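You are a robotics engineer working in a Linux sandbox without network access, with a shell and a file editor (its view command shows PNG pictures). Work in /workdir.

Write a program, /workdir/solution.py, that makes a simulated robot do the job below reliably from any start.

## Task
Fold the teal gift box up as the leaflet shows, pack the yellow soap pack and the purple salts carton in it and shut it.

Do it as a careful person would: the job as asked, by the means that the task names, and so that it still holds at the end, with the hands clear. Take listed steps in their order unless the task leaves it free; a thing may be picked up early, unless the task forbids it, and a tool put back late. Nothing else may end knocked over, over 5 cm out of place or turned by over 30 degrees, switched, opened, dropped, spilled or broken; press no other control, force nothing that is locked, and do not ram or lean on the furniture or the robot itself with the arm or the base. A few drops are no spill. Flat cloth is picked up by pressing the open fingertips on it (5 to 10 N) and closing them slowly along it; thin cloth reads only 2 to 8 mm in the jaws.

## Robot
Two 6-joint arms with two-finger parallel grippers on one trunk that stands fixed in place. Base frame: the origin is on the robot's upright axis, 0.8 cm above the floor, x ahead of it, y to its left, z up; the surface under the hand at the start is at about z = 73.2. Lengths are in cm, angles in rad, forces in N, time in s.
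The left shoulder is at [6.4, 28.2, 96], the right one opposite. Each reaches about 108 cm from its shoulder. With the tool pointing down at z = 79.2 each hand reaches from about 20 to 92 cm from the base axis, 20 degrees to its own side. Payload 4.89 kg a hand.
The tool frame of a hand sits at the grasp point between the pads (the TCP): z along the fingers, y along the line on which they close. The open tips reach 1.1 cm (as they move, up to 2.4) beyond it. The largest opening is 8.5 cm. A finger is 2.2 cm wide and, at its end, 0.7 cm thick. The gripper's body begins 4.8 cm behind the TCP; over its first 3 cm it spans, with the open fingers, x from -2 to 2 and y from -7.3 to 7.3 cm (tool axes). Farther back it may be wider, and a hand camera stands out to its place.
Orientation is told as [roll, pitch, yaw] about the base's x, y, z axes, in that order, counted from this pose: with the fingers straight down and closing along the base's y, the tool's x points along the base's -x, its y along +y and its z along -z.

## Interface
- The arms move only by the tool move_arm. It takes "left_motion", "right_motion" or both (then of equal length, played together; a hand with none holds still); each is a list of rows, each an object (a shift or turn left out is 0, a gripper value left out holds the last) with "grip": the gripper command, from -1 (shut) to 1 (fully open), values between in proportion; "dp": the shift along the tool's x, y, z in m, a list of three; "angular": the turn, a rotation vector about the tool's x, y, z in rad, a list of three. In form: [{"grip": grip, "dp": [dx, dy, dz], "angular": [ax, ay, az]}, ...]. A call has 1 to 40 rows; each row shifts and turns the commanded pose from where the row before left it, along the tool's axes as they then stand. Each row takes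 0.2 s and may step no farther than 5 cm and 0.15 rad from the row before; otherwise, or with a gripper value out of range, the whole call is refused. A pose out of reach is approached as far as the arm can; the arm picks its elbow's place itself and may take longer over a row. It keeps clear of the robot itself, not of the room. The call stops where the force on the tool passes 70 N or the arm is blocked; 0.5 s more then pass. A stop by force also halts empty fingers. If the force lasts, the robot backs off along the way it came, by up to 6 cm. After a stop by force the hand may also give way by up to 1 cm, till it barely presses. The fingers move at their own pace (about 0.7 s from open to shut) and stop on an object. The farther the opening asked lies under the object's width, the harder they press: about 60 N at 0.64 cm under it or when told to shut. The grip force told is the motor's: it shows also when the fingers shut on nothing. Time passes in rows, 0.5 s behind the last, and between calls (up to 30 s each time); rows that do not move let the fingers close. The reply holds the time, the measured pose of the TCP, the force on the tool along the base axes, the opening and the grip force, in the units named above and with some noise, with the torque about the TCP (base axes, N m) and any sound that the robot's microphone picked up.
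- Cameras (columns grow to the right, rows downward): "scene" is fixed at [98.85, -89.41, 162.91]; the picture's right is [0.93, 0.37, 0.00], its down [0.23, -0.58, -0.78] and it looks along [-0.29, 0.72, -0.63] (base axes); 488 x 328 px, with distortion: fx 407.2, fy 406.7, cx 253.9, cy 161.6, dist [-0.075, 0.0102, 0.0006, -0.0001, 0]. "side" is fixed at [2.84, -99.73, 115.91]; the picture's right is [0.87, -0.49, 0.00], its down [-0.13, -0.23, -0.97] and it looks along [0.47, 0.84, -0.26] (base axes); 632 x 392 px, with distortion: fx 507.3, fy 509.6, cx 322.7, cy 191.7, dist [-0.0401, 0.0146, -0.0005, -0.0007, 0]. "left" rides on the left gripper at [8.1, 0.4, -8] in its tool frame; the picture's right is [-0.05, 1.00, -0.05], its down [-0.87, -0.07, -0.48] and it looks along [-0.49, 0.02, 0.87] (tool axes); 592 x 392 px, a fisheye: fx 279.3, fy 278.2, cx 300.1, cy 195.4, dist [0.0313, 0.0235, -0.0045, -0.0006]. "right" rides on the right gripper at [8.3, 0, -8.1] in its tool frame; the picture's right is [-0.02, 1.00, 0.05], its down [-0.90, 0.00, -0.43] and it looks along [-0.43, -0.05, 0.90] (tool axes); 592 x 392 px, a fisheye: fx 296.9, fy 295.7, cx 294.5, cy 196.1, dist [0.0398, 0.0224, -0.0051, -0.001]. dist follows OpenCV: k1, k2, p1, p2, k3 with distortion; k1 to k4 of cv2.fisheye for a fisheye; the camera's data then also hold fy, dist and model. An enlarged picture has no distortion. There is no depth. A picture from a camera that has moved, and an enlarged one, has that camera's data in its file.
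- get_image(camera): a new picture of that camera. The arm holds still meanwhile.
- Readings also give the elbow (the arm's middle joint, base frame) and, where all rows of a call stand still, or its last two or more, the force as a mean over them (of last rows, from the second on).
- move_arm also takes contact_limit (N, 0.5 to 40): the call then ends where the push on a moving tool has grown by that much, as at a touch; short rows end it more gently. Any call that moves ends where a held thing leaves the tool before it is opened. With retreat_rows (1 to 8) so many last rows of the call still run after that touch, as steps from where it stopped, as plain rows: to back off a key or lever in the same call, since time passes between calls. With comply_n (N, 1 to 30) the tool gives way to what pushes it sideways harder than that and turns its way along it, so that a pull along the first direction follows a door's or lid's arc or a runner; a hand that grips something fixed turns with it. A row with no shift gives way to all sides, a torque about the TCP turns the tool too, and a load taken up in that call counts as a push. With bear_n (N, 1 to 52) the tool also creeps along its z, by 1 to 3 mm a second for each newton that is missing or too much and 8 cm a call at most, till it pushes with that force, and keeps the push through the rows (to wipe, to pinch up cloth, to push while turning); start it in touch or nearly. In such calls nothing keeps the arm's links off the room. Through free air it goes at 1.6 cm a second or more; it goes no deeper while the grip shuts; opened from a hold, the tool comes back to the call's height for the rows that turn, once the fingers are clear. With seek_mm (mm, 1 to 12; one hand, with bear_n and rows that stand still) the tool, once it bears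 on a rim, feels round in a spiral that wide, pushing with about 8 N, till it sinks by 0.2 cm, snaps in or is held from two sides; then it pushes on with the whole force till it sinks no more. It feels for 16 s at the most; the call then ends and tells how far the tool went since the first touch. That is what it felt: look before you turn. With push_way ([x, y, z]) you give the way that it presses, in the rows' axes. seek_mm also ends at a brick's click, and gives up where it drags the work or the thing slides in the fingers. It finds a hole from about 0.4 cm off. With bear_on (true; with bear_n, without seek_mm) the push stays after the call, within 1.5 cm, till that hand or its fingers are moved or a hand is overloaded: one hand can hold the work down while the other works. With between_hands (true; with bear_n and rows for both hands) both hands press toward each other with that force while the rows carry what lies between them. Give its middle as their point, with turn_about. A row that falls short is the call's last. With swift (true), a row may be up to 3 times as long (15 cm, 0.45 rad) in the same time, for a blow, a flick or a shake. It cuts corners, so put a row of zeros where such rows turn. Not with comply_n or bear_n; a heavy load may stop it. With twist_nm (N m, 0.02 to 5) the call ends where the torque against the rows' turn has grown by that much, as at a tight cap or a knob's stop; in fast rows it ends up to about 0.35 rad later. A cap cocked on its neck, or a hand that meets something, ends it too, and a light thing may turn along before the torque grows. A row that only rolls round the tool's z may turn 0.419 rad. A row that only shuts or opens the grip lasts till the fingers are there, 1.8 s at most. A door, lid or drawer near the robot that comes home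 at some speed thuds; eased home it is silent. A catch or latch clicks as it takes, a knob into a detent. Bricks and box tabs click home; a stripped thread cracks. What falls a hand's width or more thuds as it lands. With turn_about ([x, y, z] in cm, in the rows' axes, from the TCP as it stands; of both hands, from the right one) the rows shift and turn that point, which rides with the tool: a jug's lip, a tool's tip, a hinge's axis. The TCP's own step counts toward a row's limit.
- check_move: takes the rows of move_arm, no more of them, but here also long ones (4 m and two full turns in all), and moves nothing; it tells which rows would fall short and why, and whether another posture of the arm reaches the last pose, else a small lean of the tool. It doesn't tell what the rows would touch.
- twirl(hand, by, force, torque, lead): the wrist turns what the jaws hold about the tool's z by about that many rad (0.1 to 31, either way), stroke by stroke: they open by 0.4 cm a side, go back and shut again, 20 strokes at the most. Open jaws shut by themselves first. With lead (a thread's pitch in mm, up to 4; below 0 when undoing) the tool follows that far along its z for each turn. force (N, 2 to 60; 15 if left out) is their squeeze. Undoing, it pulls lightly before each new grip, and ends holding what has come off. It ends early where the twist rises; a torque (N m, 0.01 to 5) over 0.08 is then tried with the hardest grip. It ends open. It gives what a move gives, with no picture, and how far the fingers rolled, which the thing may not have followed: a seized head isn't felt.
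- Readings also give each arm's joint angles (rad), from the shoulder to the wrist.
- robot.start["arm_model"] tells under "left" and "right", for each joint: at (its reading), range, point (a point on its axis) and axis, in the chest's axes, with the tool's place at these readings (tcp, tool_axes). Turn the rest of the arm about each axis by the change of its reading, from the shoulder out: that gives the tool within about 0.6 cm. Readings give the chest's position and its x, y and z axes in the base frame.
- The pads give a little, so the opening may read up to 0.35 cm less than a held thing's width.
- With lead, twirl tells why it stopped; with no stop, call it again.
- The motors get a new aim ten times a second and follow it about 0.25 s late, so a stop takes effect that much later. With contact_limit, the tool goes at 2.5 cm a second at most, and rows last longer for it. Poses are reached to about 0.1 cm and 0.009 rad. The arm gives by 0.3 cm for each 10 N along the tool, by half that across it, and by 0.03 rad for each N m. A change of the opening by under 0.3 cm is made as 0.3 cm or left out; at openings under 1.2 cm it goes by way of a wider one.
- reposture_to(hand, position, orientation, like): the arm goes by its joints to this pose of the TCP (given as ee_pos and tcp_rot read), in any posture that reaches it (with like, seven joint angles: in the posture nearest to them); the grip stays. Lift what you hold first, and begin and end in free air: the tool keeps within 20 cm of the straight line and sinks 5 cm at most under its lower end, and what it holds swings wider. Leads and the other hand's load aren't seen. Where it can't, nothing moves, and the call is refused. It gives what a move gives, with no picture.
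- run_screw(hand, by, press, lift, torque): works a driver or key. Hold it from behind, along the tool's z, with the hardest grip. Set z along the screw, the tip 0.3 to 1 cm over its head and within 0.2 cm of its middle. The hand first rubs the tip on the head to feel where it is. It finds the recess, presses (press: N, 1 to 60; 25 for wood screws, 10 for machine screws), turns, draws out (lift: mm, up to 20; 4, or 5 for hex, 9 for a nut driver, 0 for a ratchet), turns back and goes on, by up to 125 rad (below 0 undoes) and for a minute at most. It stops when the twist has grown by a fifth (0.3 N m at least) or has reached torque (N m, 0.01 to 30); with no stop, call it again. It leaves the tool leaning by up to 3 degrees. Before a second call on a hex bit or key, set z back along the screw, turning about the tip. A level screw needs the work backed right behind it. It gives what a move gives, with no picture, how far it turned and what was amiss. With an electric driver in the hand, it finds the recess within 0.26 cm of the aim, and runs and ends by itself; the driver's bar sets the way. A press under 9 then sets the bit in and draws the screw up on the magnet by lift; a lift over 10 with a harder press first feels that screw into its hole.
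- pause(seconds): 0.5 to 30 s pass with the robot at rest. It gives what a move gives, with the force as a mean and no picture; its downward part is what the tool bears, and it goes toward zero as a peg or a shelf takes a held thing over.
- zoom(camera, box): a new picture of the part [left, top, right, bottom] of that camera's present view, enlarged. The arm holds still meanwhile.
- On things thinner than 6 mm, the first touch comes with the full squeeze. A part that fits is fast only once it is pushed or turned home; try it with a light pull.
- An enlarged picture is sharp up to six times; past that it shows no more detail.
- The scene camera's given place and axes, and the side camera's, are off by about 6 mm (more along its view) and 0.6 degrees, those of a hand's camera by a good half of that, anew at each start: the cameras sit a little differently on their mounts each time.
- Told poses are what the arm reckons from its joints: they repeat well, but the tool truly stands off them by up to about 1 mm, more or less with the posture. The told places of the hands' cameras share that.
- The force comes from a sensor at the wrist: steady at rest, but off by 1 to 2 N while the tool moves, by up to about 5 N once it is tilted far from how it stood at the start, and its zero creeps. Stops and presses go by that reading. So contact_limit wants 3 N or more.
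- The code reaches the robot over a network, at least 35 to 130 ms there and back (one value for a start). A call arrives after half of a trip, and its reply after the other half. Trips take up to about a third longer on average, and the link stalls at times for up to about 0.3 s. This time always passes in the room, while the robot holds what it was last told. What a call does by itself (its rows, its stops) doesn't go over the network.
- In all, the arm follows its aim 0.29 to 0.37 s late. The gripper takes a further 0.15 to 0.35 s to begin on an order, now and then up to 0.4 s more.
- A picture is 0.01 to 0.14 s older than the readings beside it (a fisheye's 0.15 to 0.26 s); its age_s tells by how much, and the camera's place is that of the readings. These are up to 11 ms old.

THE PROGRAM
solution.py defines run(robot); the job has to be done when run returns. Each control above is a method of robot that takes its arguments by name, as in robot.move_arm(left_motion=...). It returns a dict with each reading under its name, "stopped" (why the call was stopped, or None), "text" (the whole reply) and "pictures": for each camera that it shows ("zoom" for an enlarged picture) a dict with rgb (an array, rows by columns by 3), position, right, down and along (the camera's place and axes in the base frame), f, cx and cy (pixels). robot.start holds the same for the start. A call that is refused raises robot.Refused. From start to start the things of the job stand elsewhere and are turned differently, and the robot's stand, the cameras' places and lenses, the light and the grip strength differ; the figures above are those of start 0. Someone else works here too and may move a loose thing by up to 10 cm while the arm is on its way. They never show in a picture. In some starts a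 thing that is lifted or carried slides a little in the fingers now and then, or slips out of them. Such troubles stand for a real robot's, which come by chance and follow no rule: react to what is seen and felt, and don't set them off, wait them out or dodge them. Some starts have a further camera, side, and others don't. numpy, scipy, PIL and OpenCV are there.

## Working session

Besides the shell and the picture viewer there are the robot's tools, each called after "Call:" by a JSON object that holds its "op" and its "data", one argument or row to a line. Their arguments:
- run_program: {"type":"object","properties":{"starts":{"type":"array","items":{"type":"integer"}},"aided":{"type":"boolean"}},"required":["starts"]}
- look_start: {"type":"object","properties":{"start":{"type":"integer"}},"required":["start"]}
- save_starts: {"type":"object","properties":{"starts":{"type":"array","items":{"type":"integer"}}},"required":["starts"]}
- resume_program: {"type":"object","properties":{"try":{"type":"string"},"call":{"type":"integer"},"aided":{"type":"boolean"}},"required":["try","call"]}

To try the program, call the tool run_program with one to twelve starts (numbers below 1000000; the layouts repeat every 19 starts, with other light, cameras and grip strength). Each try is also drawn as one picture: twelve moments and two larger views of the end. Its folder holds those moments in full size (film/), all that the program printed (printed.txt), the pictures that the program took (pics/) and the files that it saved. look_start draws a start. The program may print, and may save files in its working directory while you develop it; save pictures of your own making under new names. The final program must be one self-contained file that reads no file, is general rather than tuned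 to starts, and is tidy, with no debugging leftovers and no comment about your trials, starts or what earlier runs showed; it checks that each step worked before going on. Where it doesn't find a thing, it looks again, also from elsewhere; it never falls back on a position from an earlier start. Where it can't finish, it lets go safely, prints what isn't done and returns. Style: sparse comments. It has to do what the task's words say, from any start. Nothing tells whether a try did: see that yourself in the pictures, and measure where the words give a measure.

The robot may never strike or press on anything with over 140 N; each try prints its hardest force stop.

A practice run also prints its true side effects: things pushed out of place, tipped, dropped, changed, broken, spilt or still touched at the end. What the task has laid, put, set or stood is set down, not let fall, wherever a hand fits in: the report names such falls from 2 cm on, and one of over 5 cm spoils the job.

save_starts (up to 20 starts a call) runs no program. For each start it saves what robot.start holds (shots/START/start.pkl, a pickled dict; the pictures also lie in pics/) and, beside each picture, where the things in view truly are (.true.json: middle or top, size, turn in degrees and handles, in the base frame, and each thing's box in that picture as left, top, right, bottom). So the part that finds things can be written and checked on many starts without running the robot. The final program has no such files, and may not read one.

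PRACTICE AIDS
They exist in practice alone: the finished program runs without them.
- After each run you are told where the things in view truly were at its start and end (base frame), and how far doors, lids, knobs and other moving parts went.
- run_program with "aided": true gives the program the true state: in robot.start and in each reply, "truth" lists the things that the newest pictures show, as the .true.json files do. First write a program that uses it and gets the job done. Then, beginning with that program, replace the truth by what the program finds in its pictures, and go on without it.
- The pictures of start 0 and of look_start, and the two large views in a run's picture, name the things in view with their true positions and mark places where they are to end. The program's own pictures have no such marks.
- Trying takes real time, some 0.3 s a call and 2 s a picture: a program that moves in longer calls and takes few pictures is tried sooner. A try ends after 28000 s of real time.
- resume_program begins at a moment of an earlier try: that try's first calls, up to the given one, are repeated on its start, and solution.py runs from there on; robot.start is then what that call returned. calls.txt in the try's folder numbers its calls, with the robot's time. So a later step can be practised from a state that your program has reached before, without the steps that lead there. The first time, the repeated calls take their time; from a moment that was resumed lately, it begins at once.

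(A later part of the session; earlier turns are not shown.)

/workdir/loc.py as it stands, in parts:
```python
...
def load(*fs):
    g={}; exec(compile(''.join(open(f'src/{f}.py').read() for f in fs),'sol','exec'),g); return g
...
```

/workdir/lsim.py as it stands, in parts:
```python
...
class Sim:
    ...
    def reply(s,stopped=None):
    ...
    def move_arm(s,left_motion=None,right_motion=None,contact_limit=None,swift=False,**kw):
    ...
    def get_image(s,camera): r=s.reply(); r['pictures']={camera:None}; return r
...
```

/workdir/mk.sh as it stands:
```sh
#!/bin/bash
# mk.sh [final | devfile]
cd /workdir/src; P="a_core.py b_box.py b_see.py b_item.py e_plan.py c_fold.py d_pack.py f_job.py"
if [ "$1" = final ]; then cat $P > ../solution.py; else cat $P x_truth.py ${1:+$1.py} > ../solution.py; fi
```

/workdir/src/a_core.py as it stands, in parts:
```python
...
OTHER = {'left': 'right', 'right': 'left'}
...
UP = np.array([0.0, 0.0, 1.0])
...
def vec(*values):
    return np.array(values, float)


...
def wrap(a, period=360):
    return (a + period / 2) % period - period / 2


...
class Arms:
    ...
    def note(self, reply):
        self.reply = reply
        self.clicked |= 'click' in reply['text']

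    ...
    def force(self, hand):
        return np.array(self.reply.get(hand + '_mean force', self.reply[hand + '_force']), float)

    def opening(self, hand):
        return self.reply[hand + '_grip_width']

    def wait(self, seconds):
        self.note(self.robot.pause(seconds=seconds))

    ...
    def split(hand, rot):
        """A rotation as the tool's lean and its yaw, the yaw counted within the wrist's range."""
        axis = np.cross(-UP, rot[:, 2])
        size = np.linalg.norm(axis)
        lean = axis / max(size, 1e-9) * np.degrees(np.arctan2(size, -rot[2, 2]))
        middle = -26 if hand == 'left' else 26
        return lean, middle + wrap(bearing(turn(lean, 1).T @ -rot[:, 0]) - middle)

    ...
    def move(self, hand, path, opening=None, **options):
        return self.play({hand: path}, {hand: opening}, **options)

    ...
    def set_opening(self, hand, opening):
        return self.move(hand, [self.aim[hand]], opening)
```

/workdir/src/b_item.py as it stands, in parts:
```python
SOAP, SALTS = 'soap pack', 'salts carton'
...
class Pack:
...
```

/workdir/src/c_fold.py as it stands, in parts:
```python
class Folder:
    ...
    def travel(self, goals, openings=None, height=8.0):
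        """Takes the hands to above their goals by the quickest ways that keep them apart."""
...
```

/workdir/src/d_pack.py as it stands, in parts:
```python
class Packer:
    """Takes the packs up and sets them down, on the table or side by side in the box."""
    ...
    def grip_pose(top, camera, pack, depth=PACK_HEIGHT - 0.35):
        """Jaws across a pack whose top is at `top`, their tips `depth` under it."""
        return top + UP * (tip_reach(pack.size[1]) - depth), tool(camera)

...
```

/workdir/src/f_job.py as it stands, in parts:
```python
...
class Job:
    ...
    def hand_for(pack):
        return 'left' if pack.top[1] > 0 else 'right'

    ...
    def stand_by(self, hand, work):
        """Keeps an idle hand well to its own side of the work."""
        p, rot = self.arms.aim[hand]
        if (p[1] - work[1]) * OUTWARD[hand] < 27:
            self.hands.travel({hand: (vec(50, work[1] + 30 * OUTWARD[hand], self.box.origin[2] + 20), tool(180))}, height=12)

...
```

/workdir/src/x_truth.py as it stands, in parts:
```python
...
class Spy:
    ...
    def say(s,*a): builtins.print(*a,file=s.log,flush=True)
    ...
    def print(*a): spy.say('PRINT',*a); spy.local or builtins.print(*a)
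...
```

```bash
cd /workdir && python3 -c "
import json
d=json.load(open('shots/18/pics/000_scene.true.json')); print(d.keys()); 
for k,v in d.items():
    if isinstance(v,list):
        for t in v:
            if isinstance(t,dict) and ('salts' in t.get('name','') or 'soap' in t.get('name','')): print(t)
"
cat > src/t_sq.py <<'E'

def dev(spy):
    job=Job(spy); arms=job.arms; t=spy.th['purple salts carton']; spy.say(t)
    top=np.array(t['centre'],float)+UP*0.95; job.box.origin[2]=top[2]-1.9
    pack=Pack(SALTS,top,t['yaw'],vec(10,5)); hand=job.hand_for(pack); hands=job.hands
    p,rot=Packer.grip_pose(top,180+wrap(pack.yaw,180),pack)
    job.stand_by(OTHER[hand],top)
    hands.travel({hand:(p,rot)},{hand:7.2},height=9)
    spy.get_image(camera=hand); t=spy.th['purple salts carton']; top=np.array(t['centre'],float)+UP*0.95
    p,rot=Packer.grip_pose(top,180+wrap(t['yaw'],180),pack)
    arms.move(hand,[(p+UP*2.5,rot),(p,rot,0.5)],7.2,step=2)
    spy.quiet=True
    def rd(): return '%.2f/%.1f'%(arms.opening(hand),arms.reply[hand+'_grip_force'])
    for ask in np.arange(5.0,4.44,-0.05):
        arms.set_opening(hand,max(ask+0.35,5.15)); t0=arms.reply['time_s']
        r=spy.move_arm(**{hand+'_motion':[{'grip':float(2*ask/8.5-1)}]}); arms.note(r); a=rd(); t1=r['time_s']
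        ex=[l for l in r['text'].split('\n') if l and not l.startswith(('left_','right_','chest','time_s','left joints','right joints','stops so far'))]
        arms.wait(0.5); b=rd(); arms.wait(2)
        spy.say('ask %.2f'%ask,'dt %.1f'%(t1-t0),a,b,rd(),'F',arms.force(hand),*[e[:70] for e in ex],'crack' in arms.reply['text'] or '')
E
./mk.sh t_sq
```

```text
dict_keys(['time_s', 'things'])
{'name': 'yellow soap pack', 'centre': [48.9, -29.3, 75.2], 'size': [7.9, 5.0, 1.8], 'yaw': -82.0, 'tilt': 0, 'foot_top_z': [74.3, 76.1], 'box': [221, 233, 235, 254]}
{'name': 'purple salts carton', 'centre': [51.2, 44.6, 75.2], 'size': [10.0, 5.0, 1.9], 'yaw': -91.0, 'tilt': 0, 'foot_top_z': [74.3, 76.2], 'box': [270, 115, 276, 130]}
```

Call:
{"op": "run_program", "data": {
  "starts": [18,63,71,17,15],
  "aided": true
}}

```text
start 18: the program ran to its end; ended at 88 s after 51 calls; force stops 0; side effects: gift salts broken; the hand isn't clear of gift salts; picture: runs/053_start18/film.png
truly, at the start (base frame, cm): teal gift box middle [49.8, 6.8, 74.4], turned 162.0 degrees; yellow soap pack middle [48.9, -29.3, 75.2], turned -82.0 degrees; teal gift box inside top [49.7, 6.6, 74.6], turned 162.0 degrees; purple salts carton middle [51.2, 44.6, 75.2], turned -91.0 degrees; teal gift box left back ear middle [56.0, -6.0, 74.4], turned to 0.0 degrees (shut 90.0, open 0.0); teal gift box left lid wing middle [51.9, -15.4, 74.4], turned to 0.0 degrees (shut 90.0, open 0.0); teal gift box back wall middle [46.6, -3.1, 74.4], turned to -0.0 degrees (shut 90.0, open 0.0); teal gift box lid middle [43.7, -12.4, 74.4], turned to 0.0 degrees (shut 90.0, open 0.0); teal gift box left side middle [59.1, 3.8, 74.4], turned to -0.0 degrees (shut 90.0, open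 0.0); teal gift box lid flap middle [40.9, -21.3, 74.4], turned to 0.0 degrees (shut 90.0, open 0.0); teal gift box right lid wing middle [35.3, -10.1, 74.4], turned to 0.0 degrees (shut 90.0, open 0.0); teal gift box right back ear middle [37.3, -0.1, 74.4], turned to 0.0 degrees (shut 90.0, open 0.0); towel middle [71.1, 52.9, 76.9], its own corners [[72.2, 43.6, 74.6], [77.3, 52.7, 74.6], [75.6, 64.4, 74.6], [66.3, 44.8, 77.6]], 20% lying open; teal gift box inner wall middle [54.7, 22.3, 74.4], turned to 0.0 degrees (shut 90.0, open 0.0); teal gift box left front ear middle [62.2, 13.6, 74.4], turned to -0.0 degrees (shut 90.0, open 0.0); teal gift box right side middle [40.4, 9.7, 74.4], turned to -0.0 degrees (shut 90.0, open 0.0)
truly, at the end (base frame, cm): teal gift box middle [49.8, 6.8, 74.4], turned 162.0 degrees; yellow soap pack middle [48.9, -29.3, 75.2], turned -82.0 degrees; teal gift box inside top [49.7, 6.6, 74.6], turned 162.0 degrees; purple salts carton middle [51.2, 44.6, 75.2], turned -91.0 degrees; towel middle [71.1, 52.9, 76.9], its own corners [[72.2, 43.6, 74.6], [77.3, 52.7, 74.6], [75.6, 64.4, 74.6], [66.3, 44.8, 77.6]], 20% lying open; teal gift box inner wall middle [54.7, 22.3, 74.4], turned to 0.0 degrees (shut 90.0, open 0.0); teal gift box left back ear middle [56.0, -6.0, 74.4], turned to 0.0 degrees (shut 90.0, open 0.0); teal gift box wall top middle [53.8, 19.4, 74.4], turned to -0.0 degrees (shut 90.0, open 0.0); teal gift box left lid wing middle [51.9, -15.4, 74.4], turned to 0.0 degrees (shut 90.0, open 0.0); teal gift box right front ear middle [43.5, 19.5, 74.4], turned to -0.0 degrees (shut 90.0, open 0.0); teal gift box back wall middle [46.6, -3.1, 74.4], turned to -0.0 degrees (shut 90.0, open 0.0); teal gift box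 lid middle [43.7, -12.4, 74.4], turned to 0.0 degrees (shut 90.0, open 0.0); teal gift box front wall middle [52.9, 16.6, 74.4], turned to -0.0 degrees (shut 90.0, open 0.0); teal gift box left side middle [59.1, 3.8, 74.4], turned to -0.0 degrees (shut 90.0, open 0.0); teal gift box lid flap middle [40.9, -21.3, 74.4], turned to 0.0 degrees (shut 90.0, open 0.0); teal gift box right lid wing middle [35.3, -10.1, 74.4], turned to 0.0 degrees (shut 90.0, open 0.0)
truly, parts that move: teal gift box left back ear turns from 90 (shut) to 0 (open) degrees: 0 at the start, 0 to 0 on the way, 0 at the end; teal gift box left lid wing turns from 90 (shut) to 0 (open) degrees: 0 at the start, 0 to 0 on the way, 0 at the end; teal gift box back wall turns from 90 (shut) to 0 (open) degrees: -0 at the start, -0 to -0 on the way, -0 at the end; teal gift box lid turns from 90 (shut) to 0 (open) degrees: 0 at the start, 0 to 0 on the way, 0 at the end; teal gift box left side turns from 90 (shut) to 0 (open) degrees: -0 at the start, -0 to -0 on the way, -0 at the end; teal gift box lid flap turns from 90 (shut) to 0 (open) degrees: 0 at the start, 0 to 0 on the way, 0 at the end; teal gift box right lid wing turns from 90 (shut) to 0 (open) degrees: 0 at the start, 0 to 0 on the way, 0 at the end; teal gift box right back ear turns from 90 (shut) to 0 (open) degrees: 0 at the start, 0 to 0 on the way, 0 at the end

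start 63: the program ran to its end; ended at 85 s after 51 calls; force stops 0; side effects: gift salts is still touched; picture: runs/053_start63/film.png
truly, at the start (base frame, cm): teal gift box middle [77.5, 10.1, 74.6], turned 84.0 degrees; yellow soap pack middle [68.5, 44.7, 75.4], turned -149.0 degrees; teal gift box inside top [77.3, 10.1, 74.7], turned 84.0 degrees; purple salts carton middle [82.3, -27.8, 75.4], turned 157.0 degrees; teal gift box right back ear middle [68.2, 20.8, 74.6], turned to 0.0 degrees (shut 90.0, open 0.0); teal gift box right lid wing middle [58.0, 20.7, 74.6], turned to 0.0 degrees (shut 90.0, open 0.0); teal gift box right side middle [78.4, 19.8, 74.6], turned to -0.0 degrees (shut 90.0, open 0.0); teal gift box left back ear middle [66.3, 1.3, 74.6], turned to 0.0 degrees (shut 90.0, open 0.0); teal gift box left lid wing middle [56.3, 3.4, 74.6], turned to 0.0 degrees (shut 90.0, open 0.0); teal gift box left side middle [76.5, 0.3, 74.6], turned to -0.0 degrees (shut 90.0, open 0.0); teal gift box back wall middle [67.2, 11.1, 74.6], turned to -0.0 degrees (shut 90.0, open 0.0); teal gift box lid middle [57.5, 12.0, 74.6], turned to 0.0 degrees (shut 90.0, open 0.0); teal gift box lid flap middle [48.2, 12.9, 74.6], turned to 0.0 degrees (shut 90.0, open 0.0); teal gift box right front ear middle [88.6, 18.8, 74.6], turned to -0.0 degrees (shut 90.0, open 0.0); teal gift box left front ear middle [86.8, -0.7, 74.6], turned to -0.0 degrees (shut 90.0, open 0.0); towel middle [93.7, 56.3, 77.0], its own corners [[95.2, 47.1, 74.7], [99.9, 56.4, 74.7], [97.7, 68.0, 74.7], [89.2, 48.0, 77.7]], 20% lying open
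truly, at the end (base frame, cm): teal gift box middle [77.5, 10.1, 74.6], turned 84.0 degrees; yellow soap pack middle [68.5, 44.7, 75.4], turned -149.0 degrees; teal gift box inside top [77.3, 10.1, 74.7], turned 84.0 degrees; purple salts carton middle [82.2, -27.7, 75.4], turned 157.0 degrees; yellow t-shirt middle [107.2, -32.9, 78.2], its own corners (two of the hem, then the upper outer ends) [[115.3, -31.2, 75.0], [108.3, -33.2, 75.0], [101.7, -23.2, 75.0], [113.7, -39.7, 75.0]], the middle of its top edge [98.5, -31.4, 75.1], 20% lying open; white washing tub middle [107.4, -31.9, 78.2], turned 96.0 degrees; teal gift box left front ear middle [86.8, -0.7, 74.6], turned to -0.0 degrees (shut 90.0, open 0.0); teal gift box left side middle [76.5, 0.3, 74.6], turned to -0.0 degrees (shut 90.0, open 0.0); teal gift box right back ear middle [68.2, 20.8, 74.6], turned to 0.0 degrees (shut 90.0, open 0.0); teal gift box right lid wing middle [58.0, 20.7, 74.6], turned to 0.0 degrees (shut 90.0, open 0.0); teal gift box right side middle [78.4, 19.8, 74.6], turned to -0.0 degrees (shut 90.0, open 0.0); teal gift box left back ear middle [66.3, 1.3, 74.6], turned to 0.0 degrees (shut 90.0, open 0.0); teal gift box back wall middle [67.2, 11.1, 74.6], turned to -0.0 degrees (shut 90.0, open 0.0); teal gift box lid middle [57.5, 12.0, 74.6], turned to 0.0 degrees (shut 90.0, open 0.0); teal gift box front wall middle [87.8, 9.1, 74.6], turned to -0.0 degrees (shut 90.0, open 0.0); teal gift box wall top middle [90.7, 8.8, 74.6], turned to -0.0 degrees (shut 90.0, open 0.0)
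truly, parts that move: teal gift box right back ear turns from 90 (shut) to 0 (open) degrees: 0 at the start, 0 to 0 on the way, 0 at the end; teal gift box right lid wing turns from 90 (shut) to 0 (open) degrees: 0 at the start, 0 to 0 on the way, 0 at the end; teal gift box right side turns from 90 (shut) to 0 (open) degrees: -0 at the start, -0 to -0 on the way, -0 at the end; teal gift box left back ear turns from 90 (shut) to 0 (open) degrees: 0 at the start, 0 to 0 on the way, 0 at the end; teal gift box left lid wing turns from 90 (shut) to 0 (open) degrees: 0 at the start, 0 to 0 on the way, 0 at the end; teal gift box left side turns from 90 (shut) to 0 (open) degrees: -0 at the start, -0 to -0 on the way, -0 at the end; teal gift box back wall turns from 90 (shut) to 0 (open) degrees: -0 at the start, -0 to -0 on the way, -0 at the end; teal gift box lid turns from 90 (shut) to 0 (open) degrees: 0 at the start, 0 to 0 on the way, 0 at the end

start 71: the program ran to its end; ended at 80 s after 51 calls; force stops 0; side effects: gift salts is still touched; picture: runs/053_start71/film.png
truly, at the start (base frame, cm): teal gift box middle [69.7, 3.9, 74.6], turned 49.0 degrees; yellow soap pack middle [70.4, -29.0, 75.4], turned 150.0 degrees; teal gift box inside top [69.6, 4.0, 74.7], turned 49.0 degrees; purple salts carton middle [71.3, 39.5, 75.4], turned -20.0 degrees; teal gift box right lid wing middle [59.8, 23.8, 74.6], turned to 0.0 degrees (shut 90.0, open 0.0); teal gift box lid middle [54.4, 17.0, 74.6], turned to 0.0 degrees (shut 90.0, open 0.0); teal gift box lid flap middle [47.3, 23.0, 74.6], turned to 0.0 degrees (shut 90.0, open 0.0); teal gift box right back ear middle [68.3, 18.0, 74.6], turned to 0.0 degrees (shut 90.0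, open 0.0); teal gift box back wall middle [61.9, 10.6, 74.6], turned to -0.0 degrees (shut 90.0, open 0.0); teal gift box left lid wing middle [48.5, 10.6, 74.6], turned to 0.0 degrees (shut 90.0, open 0.0); teal gift box left back ear middle [55.5, 3.1, 74.6], turned to 0.0 degrees (shut 90.0, open 0.0); yellow t-shirt middle [91.7, -42.0, 78.2], its own corners (two of the hem, then the upper outer ends) [[99.9, -41.2, 74.9], [92.8, -42.4, 74.9], [87.3, -31.8, 74.9], [97.5, -49.4, 74.9]], the middle of its top edge [83.2, -39.6, 75.1], 20% lying open; teal gift box right side middle [76.1, 11.4, 74.6], turned to -0.0 degrees (shut 90.0, open 0.0); teal gift box left front ear middle [71.1, -10.2, 74.6], turned to -0.0 degrees (shut 90.0, open 0.0); white washing tub middle [92.1, -41.0, 77.9], turned 90.0 degrees; teal gift box left side middle [63.3, -3.6, 74.6], turned to -0.0 degrees (shut 90.0, open 0.0)
truly, at the end (base frame, cm): teal gift box middle [69.7, 3.9, 74.6], turned 49.0 degrees; yellow soap pack middle [70.4, -29.0, 75.4], turned 150.0 degrees; teal gift box inside top [69.6, 4.0, 74.7], turned 49.0 degrees; purple salts carton middle [67.7, 42.1, 75.3], turned -12.0 degrees; towel middle [87.5, 48.1, 77.0], its own corners [[88.1, 38.8, 74.7], [93.7, 47.6, 74.7], [92.8, 59.4, 74.7], [82.2, 40.4, 77.7]], 20% lying open; teal gift box right lid wing middle [59.8, 23.8, 74.6], turned to 0.0 degrees (shut 90.0, open 0.0); teal gift box right back ear middle [68.3, 18.0, 74.6], turned to 0.0 degrees (shut 90.0, open 0.0); teal gift box lid middle [54.4, 17.0, 74.6], turned to 0.0 degrees (shut 90.0, open 0.0); teal gift box right side middle [76.1, 11.4, 74.6], turned to -0.0 degrees (shut 90.0, open 0.0); teal gift box lid flap middle [47.3, 23.0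, 74.6], turned to 0.0 degrees (shut 90.0, open 0.0); teal gift box back wall middle [61.9, 10.6, 74.6], turned to -0.0 degrees (shut 90.0, open 0.0); yellow t-shirt middle [91.7, -42.0, 78.2], its own corners (two of the hem, then the upper outer ends) [[99.9, -41.2, 74.9], [92.8, -42.4, 74.9], [87.3, -31.8, 74.9], [97.5, -49.4, 74.9]], the middle of its top edge [83.2, -39.6, 75.1], 20% lying open; teal gift box left front ear middle [71.1, -10.2, 74.6], turned to -0.0 degrees (shut 90.0, open 0.0); white washing tub middle [92.1, -41.0, 77.9], turned 90.0 degrees; teal gift box left lid wing middle [48.5, 10.6, 74.6], turned to 0.0 degrees (shut 90.0, open 0.0); teal gift box right front ear middle [83.9, 4.7, 74.6], turned to -0.0 degrees (shut 90.0, open 0.0)
truly, parts that move: teal gift box right lid wing turns from 90 (shut) to 0 (open) degrees: 0 at the start, 0 to 0 on the way, 0 at the end; teal gift box lid turns from 90 (shut) to 0 (open) degrees: 0 at the start, 0 to 0 on the way, 0 at the end; teal gift box lid flap turns from 90 (shut) to 0 (open) degrees: 0 at the start, 0 to 0 on the way, 0 at the end; teal gift box right back ear turns from 90 (shut) to 0 (open) degrees: 0 at the start, 0 to 0 on the way, 0 at the end; teal gift box back wall turns from 90 (shut) to 0 (open) degrees: -0 at the start, -0 to -0 on the way, -0 at the end; teal gift box left lid wing turns from 90 (shut) to 0 (open) degrees: 0 at the start, 0 to 0 on the way, 0 at the end; teal gift box left back ear turns from 90 (shut) to 0 (open) degrees: 0 at the start, 0 to 0 on the way, 0 at the end; teal gift box right side turns from 90 (shut) to 0 (open) degrees: -0 at the start, -0 to -0 on the way, -0 at the end

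start 17: the program ran to its end; ended at 85 s after 51 calls; force stops 0; side effects: gift salts is still touched; picture: runs/053_start17/film.png
truly, at the start (base frame, cm): teal gift box middle [65.7, 1.5, 74.5], turned 0.0 degrees; yellow soap pack middle [55.1, 37.6, 75.3], turned -71.0 degrees; teal gift box inside top [65.7, 1.7, 74.7], turned 0.0 degrees; purple salts carton middle [57.9, -28.4, 75.3], turned -80.0 degrees; teal gift box left lid wing middle [56.9, 21.9, 74.5], turned to 0.0 degrees (shut 90.0, open 0.0); teal gift box lid middle [65.6, 21.6, 74.5], turned to 0.0 degrees (shut 90.0, open 0.0); teal gift box lid flap middle [65.6, 30.9, 74.5], turned to 0.0 degrees (shut 90.0, open 0.0); teal gift box left back ear middle [55.9, 11.7, 74.5], turned to 0.0 degrees (shut 90.0, open 0.0); teal gift box back wall middle [65.7, 11.8, 74.5], turned to -0.0 degrees (shut 90.0, open 0.0); teal gift box left front ear middle [56.0, -8.8, 74.5], turned to -0.0 degrees (shut 90.0, open 0.0); teal gift box right lid wing middle [74.3, 22.0, 74.5], turned to 0.0 degrees (shut 90.0, open 0.0); teal gift box inner wall middle [65.8, -14.8, 74.5], turned to 0.0 degrees (shut 90.0, open 0.0); teal gift box wall top middle [65.8, -11.8, 74.5], turned to -0.0 degrees (shut 90.0, open 0.0); teal gift box front wall middle [65.8, -8.8, 74.5], turned to -0.0 degrees (shut 90.0, open 0.0); teal gift box right back ear middle [75.5, 11.8, 74.5], turned to 0.0 degrees (shut 90.0, open 0.0); teal gift box left side middle [55.9, 1.4, 74.5], turned to -0.0 degrees (shut 90.0, open 0.0)
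truly, at the end (base frame, cm): teal gift box middle [65.7, 1.5, 74.5], turned 0.0 degrees; yellow soap pack middle [55.1, 37.6, 75.3], turned -71.0 degrees; teal gift box inside top [65.7, 1.7, 74.7], turned 0.0 degrees; purple salts carton middle [57.9, -28.5, 75.4], turned -80.0 degrees; teal gift box inner wall middle [65.8, -14.8, 74.5], turned to 0.0 degrees (shut 90.0, open 0.0); teal gift box wall top middle [65.8, -11.8, 74.5], turned to -0.0 degrees (shut 90.0, open 0.0); teal gift box left front ear middle [56.0, -8.8, 74.5], turned to -0.0 degrees (shut 90.0, open 0.0); teal gift box front wall middle [65.8, -8.8, 74.5], turned to -0.0 degrees (shut 90.0, open 0.0); teal gift box left lid wing middle [56.9, 21.9, 74.5], turned to 0.0 degrees (shut 90.0, open 0.0); teal gift box lid middle [65.6, 21.6, 74.5], turned to 0.0 degrees (shut 90.0, open 0.0); teal gift box lid flap middle [65.6, 30.9, 74.5], turned to 0.0 degrees (shut 90.0, open 0.0); teal gift box right front ear middle [75.6, -8.7, 74.5], turned to -0.0 degrees (shut 90.0, open 0.0); teal gift box left back ear middle [55.9, 11.7, 74.5], turned to 0.0 degrees (shut 90.0, open 0.0); white washing tub middle [84.2, -38.2, 77.8], turned 95.0 degrees; teal gift box back wall middle [65.7, 11.8, 74.5], turned to -0.0 degrees (shut 90.0, open 0.0); yellow t-shirt middle [83.9, -39.3, 78.2], its own corners (two of the hem, then the upper outer ends) [[92.0, -37.8, 74.9], [85.0, -39.5, 74.9], [78.7, -29.4, 74.9], [90.3, -46.2, 74.9]], the middle of its top edge [75.3, -37.5, 75.1], 20% lying open
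truly, parts that move: teal gift box left lid wing turns from 90 (shut) to 0 (open) degrees: 0 at the start, 0 to 0 on the way, 0 at the end; teal gift box lid turns from 90 (shut) to 0 (open) degrees: 0 at the start, 0 to 0 on the way, 0 at the end; teal gift box lid flap turns from 90 (shut) to 0 (open) degrees: 0 at the start, 0 to 0 on the way, 0 at the end; teal gift box left back ear turns from 90 (shut) to 0 (open) degrees: 0 at the start, 0 to 0 on the way, 0 at the end; teal gift box back wall turns from 90 (shut) to 0 (open) degrees: -0 at the start, -0 to -0 on the way, -0 at the end; teal gift box left front ear turns from 90 (shut) to 0 (open) degrees: -0 at the start, -0 to -0 on the way, -0 at the end; teal gift box right lid wing turns from 90 (shut) to 0 (open) degrees: 0 at the start, 0 to 0 on the way, 0 at the end; teal gift box inner wall turns from 90 (shut) to 0 (open) degrees: 0 at the start, 0 to 0 on the way, 0 at the end

start 15: the program ran to its end; ended at 86 s after 51 calls; force stops 0; side effects: gift salts is still touched; picture: runs/053_start15/film.png
truly, at the start (base frame, cm): teal gift box middle [73.9, 3.1, 74.7], turned 42.0 degrees; yellow soap pack middle [68.8, -31.7, 75.5], turned 121.0 degrees; teal gift box inside top [73.8, 3.3, 74.9], turned 42.0 degrees; purple salts carton middle [72.1, 32.4, 75.5], turned 92.0 degrees; teal gift box lid flap middle [54.1, 25.0, 74.7], turned to 0.0 degrees (shut 90.0, open 0.0); teal gift box left lid wing middle [53.7, 12.5, 74.7], turned to 0.0 degrees (shut 90.0, open 0.0); teal gift box lid middle [60.4, 18.1, 74.7], turned to 0.0 degrees (shut 90.0, open 0.0); teal gift box right lid wing middle [66.7, 24.2, 74.7], turned to 0.0 degrees (shut 90.0, open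 0.0); teal gift box back wall middle [67.0, 10.8, 74.7], turned to -0.0 degrees (shut 90.0, open 0.0); teal gift box left back ear middle [59.7, 4.2, 74.7], turned to 0.0 degrees (shut 90.0, open 0.0); teal gift box left side middle [66.6, -3.4, 74.7], turned to -0.0 degrees (shut 90.0, open 0.0); teal gift box left front ear middle [73.5, -11.0, 74.7], turned to -0.0 degrees (shut 90.0, open 0.0); teal gift box right back ear middle [74.3, 17.3, 74.7], turned to 0.0 degrees (shut 90.0, open 0.0); teal gift box front wall middle [80.8, -4.5, 74.7], turned to -0.0 degrees (shut 90.0, open 0.0); teal gift box wall top middle [82.8, -6.7, 74.7], turned to -0.0 degrees (shut 90.0, open 0.0); teal gift box right side middle [81.2, 9.7, 74.7], turned to -0.0 degrees (shut 90.0, open 0.0)
truly, at the end (base frame, cm): teal gift box middle [73.9, 3.1, 74.7], turned 42.0 degrees; yellow soap pack middle [68.8, -31.7, 75.5], turned 121.0 degrees; teal gift box inside top [73.8, 3.3, 74.9], turned 42.0 degrees; purple salts carton middle [72.1, 32.5, 75.6], turned 92.0 degrees; teal gift box right lid wing middle [66.7, 24.2, 74.7], turned to 0.0 degrees (shut 90.0, open 0.0); teal gift box right back ear middle [74.3, 17.3, 74.7], turned to 0.0 degrees (shut 90.0, open 0.0); teal gift box lid middle [60.4, 18.1, 74.7], turned to 0.0 degrees (shut 90.0, open 0.0); teal gift box lid flap middle [54.1, 25.0, 74.7], turned to 0.0 degrees (shut 90.0, open 0.0); towel middle [90.3, 44.5, 77.2], its own corners [[90.5, 35.1, 74.9], [96.5, 43.7, 74.9], [95.9, 55.5, 74.9], [84.7, 36.9, 77.9]], 20% lying open; teal gift box back wall middle [67.0, 10.8, 74.7], turned to -0.0 degrees (shut 90.0, open 0.0); teal gift box right side middle [81.2, 9.7, 74.7], turned to -0.0 degrees (shut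 90.0, open 0.0); teal gift box left lid wing middle [53.7, 12.5, 74.7], turned to 0.0 degrees (shut 90.0, open 0.0); teal gift box left back ear middle [59.7, 4.2, 74.7], turned to 0.0 degrees (shut 90.0, open 0.0); teal gift box right front ear middle [88.0, 2.1, 74.7], turned to -0.0 degrees (shut 90.0, open 0.0); teal gift box left side middle [66.6, -3.4, 74.7], turned to -0.0 degrees (shut 90.0, open 0.0); teal gift box front wall middle [80.8, -4.5, 74.7], turned to -0.0 degrees (shut 90.0, open 0.0)
truly, parts that move: teal gift box lid flap turns from 90 (shut) to 0 (open) degrees: 0 at the start, 0 to 0 on the way, 0 at the end; teal gift box left lid wing turns from 90 (shut) to 0 (open) degrees: 0 at the start, 0 to 0 on the way, 0 at the end; teal gift box lid turns from 90 (shut) to 0 (open) degrees: 0 at the start, 0 to 0 on the way, 0 at the end; teal gift box right lid wing turns from 90 (shut) to 0 (open) degrees: 0 at the start, 0 to 0 on the way, 0 at the end; teal gift box back wall turns from 90 (shut) to 0 (open) degrees: -0 at the start, -0 to -0 on the way, -0 at the end; teal gift box left back ear turns from 90 (shut) to 0 (open) degrees: 0 at the start, 0 to 0 on the way, 0 at the end; teal gift box left side turns from 90 (shut) to 0 (open) degrees: -0 at the start, -0 to -0 on the way, -0 at the end; teal gift box left front ear turns from 90 (shut) to 0 (open) degrees: -0 at the start, -0 to -0 on the way, -0 at the end
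```

```bash
cd /workdir && for d in runs/053*; do echo $d; grep ask $d/log.txt | cut -c1-170; done
```

```text
runs/053_start15
ask 5.00 dt 1.6 5.04/0.2 5.04/0.4 5.04/0.5 F [-0.79 -0.05  0.41] 
ask 4.95 dt 1.7 5.00/2.4 5.00/3.2 5.00/3.2 F [-0.64 -0.07  0.17] 
ask 4.90 dt 1.6 5.00/6.2 5.00/6.0 5.00/5.9 F [-0.13  0.16  0.33] 
ask 4.85 dt 1.6 5.00/6.8 5.00/7.6 5.00/7.8 F [-0.02  0.21  0.38] 
ask 4.80 dt 1.9 4.96/11.0 4.96/10.3 4.96/10.9 F [-0.05  0.32  0.35] 
ask 4.75 dt 1.7 4.96/14.5 4.96/14.3 4.96/14.5 F [0.33 0.26 0.67] 
ask 4.70 dt 1.3 4.96/15.4 4.96/15.9 4.96/15.7 F [0.35 0.53 0.55] 
ask 4.65 dt 1.3 4.96/24.5 4.96/24.1 4.96/24.3 F [-0.11  0.65  0.83] 
ask 4.60 dt 1.1 4.91/30.4 4.91/30.3 4.91/30.0 F [-0.04  0.42  0.51] 
ask 4.55 dt 1.4 4.91/30.4 4.91/30.0 4.91/30.1 F [-0.09  0.5   0.64] 
ask 4.50 dt 1.3 4.91/36.3 4.91/36.4 4.91/36.5 F [-0.23  0.24  3.74] 
ask 4.45 dt 1.5 4.91/44.3 4.91/44.2 4.91/43.9 F [0.15 0.44 0.71] 
runs/053_start17
ask 5.00 dt 1.6 5.04/0.3 5.04/0.3 5.04/0.4 F [-0.01  0.22  0.45] 
ask 4.95 dt 1.6 5.01/2.5 5.01/1.8 5.01/1.8 F [-0.46  0.21  0.49] 
ask 4.90 dt 1.6 4.95/3.7 4.95/3.7 4.95/4.1 F [-0.31  0.14  0.54] 
ask 4.85 dt 1.6 4.95/4.7 4.95/3.7 4.95/4.2 F [-0.33  0.2   0.58] 
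ask 4.80 dt 2.4 5.19/1.7 4.83/0.1 4.83/0.1 F [-0.23  0.04  0.39] stopped in row 1 (right hand): the held thing left the tool; the comma 
ask 4.75 dt 1.6 4.77/0.5 4.77/0.9 4.77/0.5 F [-0.17 -0.01  0.45] 
ask 4.70 dt 1.4 4.77/3.1 4.77/2.8 4.77/3.5 F [-0.22  0.04  0.6 ] 
ask 4.65 dt 1.2 4.71/4.0 4.71/3.9 4.71/3.8 F [-0.14 -0.02  0.67] 
ask 4.60 dt 1.4 4.71/4.6 4.71/4.3 4.71/4.4 F [-0.21 -0.03  0.69] 
ask 4.55 dt 1.1 4.71/8.3 4.71/8.4 4.71/7.8 F [-0.07  0.    0.8 ] 
ask 4.50 dt 1.3 4.68/8.6 4.68/8.9 4.68/8.5 F [-0.31  0.03  0.9 ] 
ask 4.45 dt 1.4 4.68/9.4 4.68/9.2 4.68/9.2 F [-0.31  0.05  0.91] 
runs/053_start18
ask 5.00 dt 1.7 5.04/0.1 5.04/0.1 5.04/0.0 F [0.04 0.74 0.34] 
ask 4.95 dt 1.6 4.97/1.9 4.97/2.2 4.97/2.4 F [0.03 0.72 0.41] 
ask 4.90 dt 1.6 4.97/3.9 4.97/4.4 4.97/4.5 F [0.   0.74 0.52] 
ask 4.85 dt 1.7 4.91/5.8 4.91/5.5 4.91/5.8 F [0.08 0.85 0.6 ] 
ask 4.80 dt 1.6 4.91/6.4 4.91/6.7 4.91/6.4 F [0.05 0.9  0.59] 
ask 4.75 dt 1.9 5.72/0.1 4.84/1.6 4.84/1.5 F [ 0.37  0.25 -0.46] stopped in row 1 (left hand): the held thing left the tool; the comman 
ask 4.70 dt 1.9 4.73/0.7 4.73/0.0 4.73/0.1 F [ 0.44  0.85 -0.23] heard: crack stopped in row 1 (left hand): the held thing left the tool; the comman 
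ask 4.65 dt 1.4 4.63/0.0 4.63/0.1 4.63/0.1 F [ 0.4   0.86 -0.28] 
ask 4.60 dt 1.2 4.63/0.1 4.63/0.1 4.63/0.1 F [ 0.39  0.9  -0.29] 
ask 4.55 dt 1.4 4.52/0.2 4.52/0.1 4.52/0.1 F [ 0.4   0.96 -0.29] 
ask 4.50 dt 1.2 4.52/0.0 4.52/0.0 4.52/0.1 F [ 0.38  0.98 -0.27] 
ask 4.45 dt 1.4 4.45/0.1 4.45/0.2 4.45/0.1 F [ 0.33  0.99 -0.29] 
runs/053_start63
ask 5.00 dt 1.6 5.06/0.4 5.06/0.1 5.06/0.1 F [-0.22 -0.06  0.13] 
ask 4.95 dt 1.6 4.99/2.1 4.99/2.0 4.99/2.2 F [ 0.08 -0.15 -0.12] 
ask 4.90 dt 1.6 4.96/4.1 4.96/4.5 4.96/4.9 F [ 0.09 -0.33  0.01] 
ask 4.85 dt 1.6 4.96/5.7 4.96/6.1 4.96/5.9 F [ 0.06 -0.35  0.1 ] 
ask 4.80 dt 1.2 4.96/7.2 4.96/6.1 4.96/6.8 F [ 0.06 -0.36  0.2 ] 
ask 4.75 dt 1.5 4.93/13.6 4.93/13.7 4.93/14.3 F [ 0.21 -0.38  2.76] 
ask 4.70 dt 2.0 4.93/14.8 4.93/15.7 4.93/15.7 F [-0.46 -0.22 -0.07] 
ask 4.65 dt 1.1 4.93/18.3 4.93/18.5 4.93/18.5 F [-0.42 -0.14  0.03] 
ask 4.60 dt 1.3 4.93/19.8 4.93/19.7 4.93/19.7 F [-0.47 -0.2   2.89] 
ask 4.55 dt 1.3 4.86/26.8 4.86/26.2 4.86/26.0 F [-0.02  0.35  0.45] 
ask 4.50 dt 1.3 4.86/26.9 4.86/27.0 4.86/27.0 F [-0.44  1.58  3.28] 
ask 4.45 dt 1.4 4.80/27.7 4.80/27.1 4.80/27.4 F [0.18 0.73 0.38] 
runs/053_start71
ask 5.00 dt 1.1 5.19/1.2 5.19/0.7 5.19/1.6 F [0.81 0.47 3.8 ] 
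ask 4.95 dt 1.5 4.99/0.8 4.99/0.2 4.99/0.3 F [-0.22 -0.04  3.39] 
ask 4.90 dt 1.2 5.07/0.9 5.07/0.8 5.07/1.3 F [0.42 0.68 3.57] 
ask 4.85 dt 0.8 5.07/0.7 5.07/1.1 5.07/1.1 F [0.41 0.71 3.55] 
ask 4.80 dt 1.4 4.91/0.3 4.91/0.5 4.91/1.2 F [0.05 0.15 3.2 ] 
ask 4.75 dt 1.3 4.88/0.8 4.88/1.2 4.88/1.0 F [0.51 0.44 3.54] 
ask 4.70 dt 1.3 4.84/1.2 4.84/1.0 4.84/0.7 F [0.02 0.26 3.34] 
ask 4.65 dt 1.3 4.80/1.2 4.80/0.9 4.80/0.9 F [0.2  0.58 3.37] 
ask 4.60 dt 1.3 4.76/0.2 4.76/0.6 4.76/0.8 F [-0.01  0.53  3.38] 
ask 4.55 dt 1.2 4.72/0.6 4.72/1.1 4.72/1.0 F [0.18 0.75 3.54] 
ask 4.50 dt 1.3 4.60/1.2 4.60/0.8 4.60/0.6 F [0.33 0.54 3.63] 
ask 4.45 dt 1.2 4.56/0.7 4.56/0.7 4.56/0.8 F [ 0.76 -0.06  3.87] 
```

```bash
cd /workdir
cat > src/t_sq.py <<'E'

def dev(spy):
    job=Job(spy); arms=job.arms; t=spy.th['purple salts carton']
    top=np.array(t['centre'],float)+UP*0.95; job.box.origin[2]=top[2]-1.9
    pack=Pack(SALTS,top,t['yaw'],vec(10,5)); hand=job.hand_for(pack); hands=job.hands
    p,rot=Packer.grip_pose(top,180+wrap(pack.yaw,180),pack)
    job.stand_by(OTHER[hand],top)
    hands.travel({hand:(p,rot)},{hand:7.2},height=9)
    for _ in range(3):
        spy.get_image(camera=hand); t=spy.th['purple salts carton']; top=np.array(t['centre'],float)+UP*0.95
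        p,rot=Packer.grip_pose(top,180+wrap(t['yaw'],180),pack)
        arms.move(hand,[(p+UP*2.5,rot)],7.2,step=2)
    arms.move(hand,[(p,rot,0.5)],7.2,step=2)
    spy.quiet=True
    def rd(): return '%.2f/%.0f'%(arms.opening(hand),arms.reply[hand+'_grip_force'])
    def close(ask):
        r=spy.move_arm(**{hand+'_motion':[{'grip':float(2*ask/8.5-1)}]}); arms.note(r)
        return rd()+('LEFT' if 'left the' in r['text'] else '')+('CRACK' if 'crack' in r['text'] else '')+('z' if arms.force(hand)[2]>2 else '')
    for ask in (4.9,4.85,4.8,4.75):
        for up in (0,1.0):
            arms.move(hand,[(p+UP*up,rot)],5.8)
            for frm in (5.25,5.8):
                o=[]
                for k in range(4):
                    arms.set_opening(hand,frm); o.append(close(ask))
                spy.say('ask',ask,'up',up,'from',frm,*o)
            arms.set_opening(hand,5.8)
E
./mk.sh t_sq
```

```text
(no output)
```

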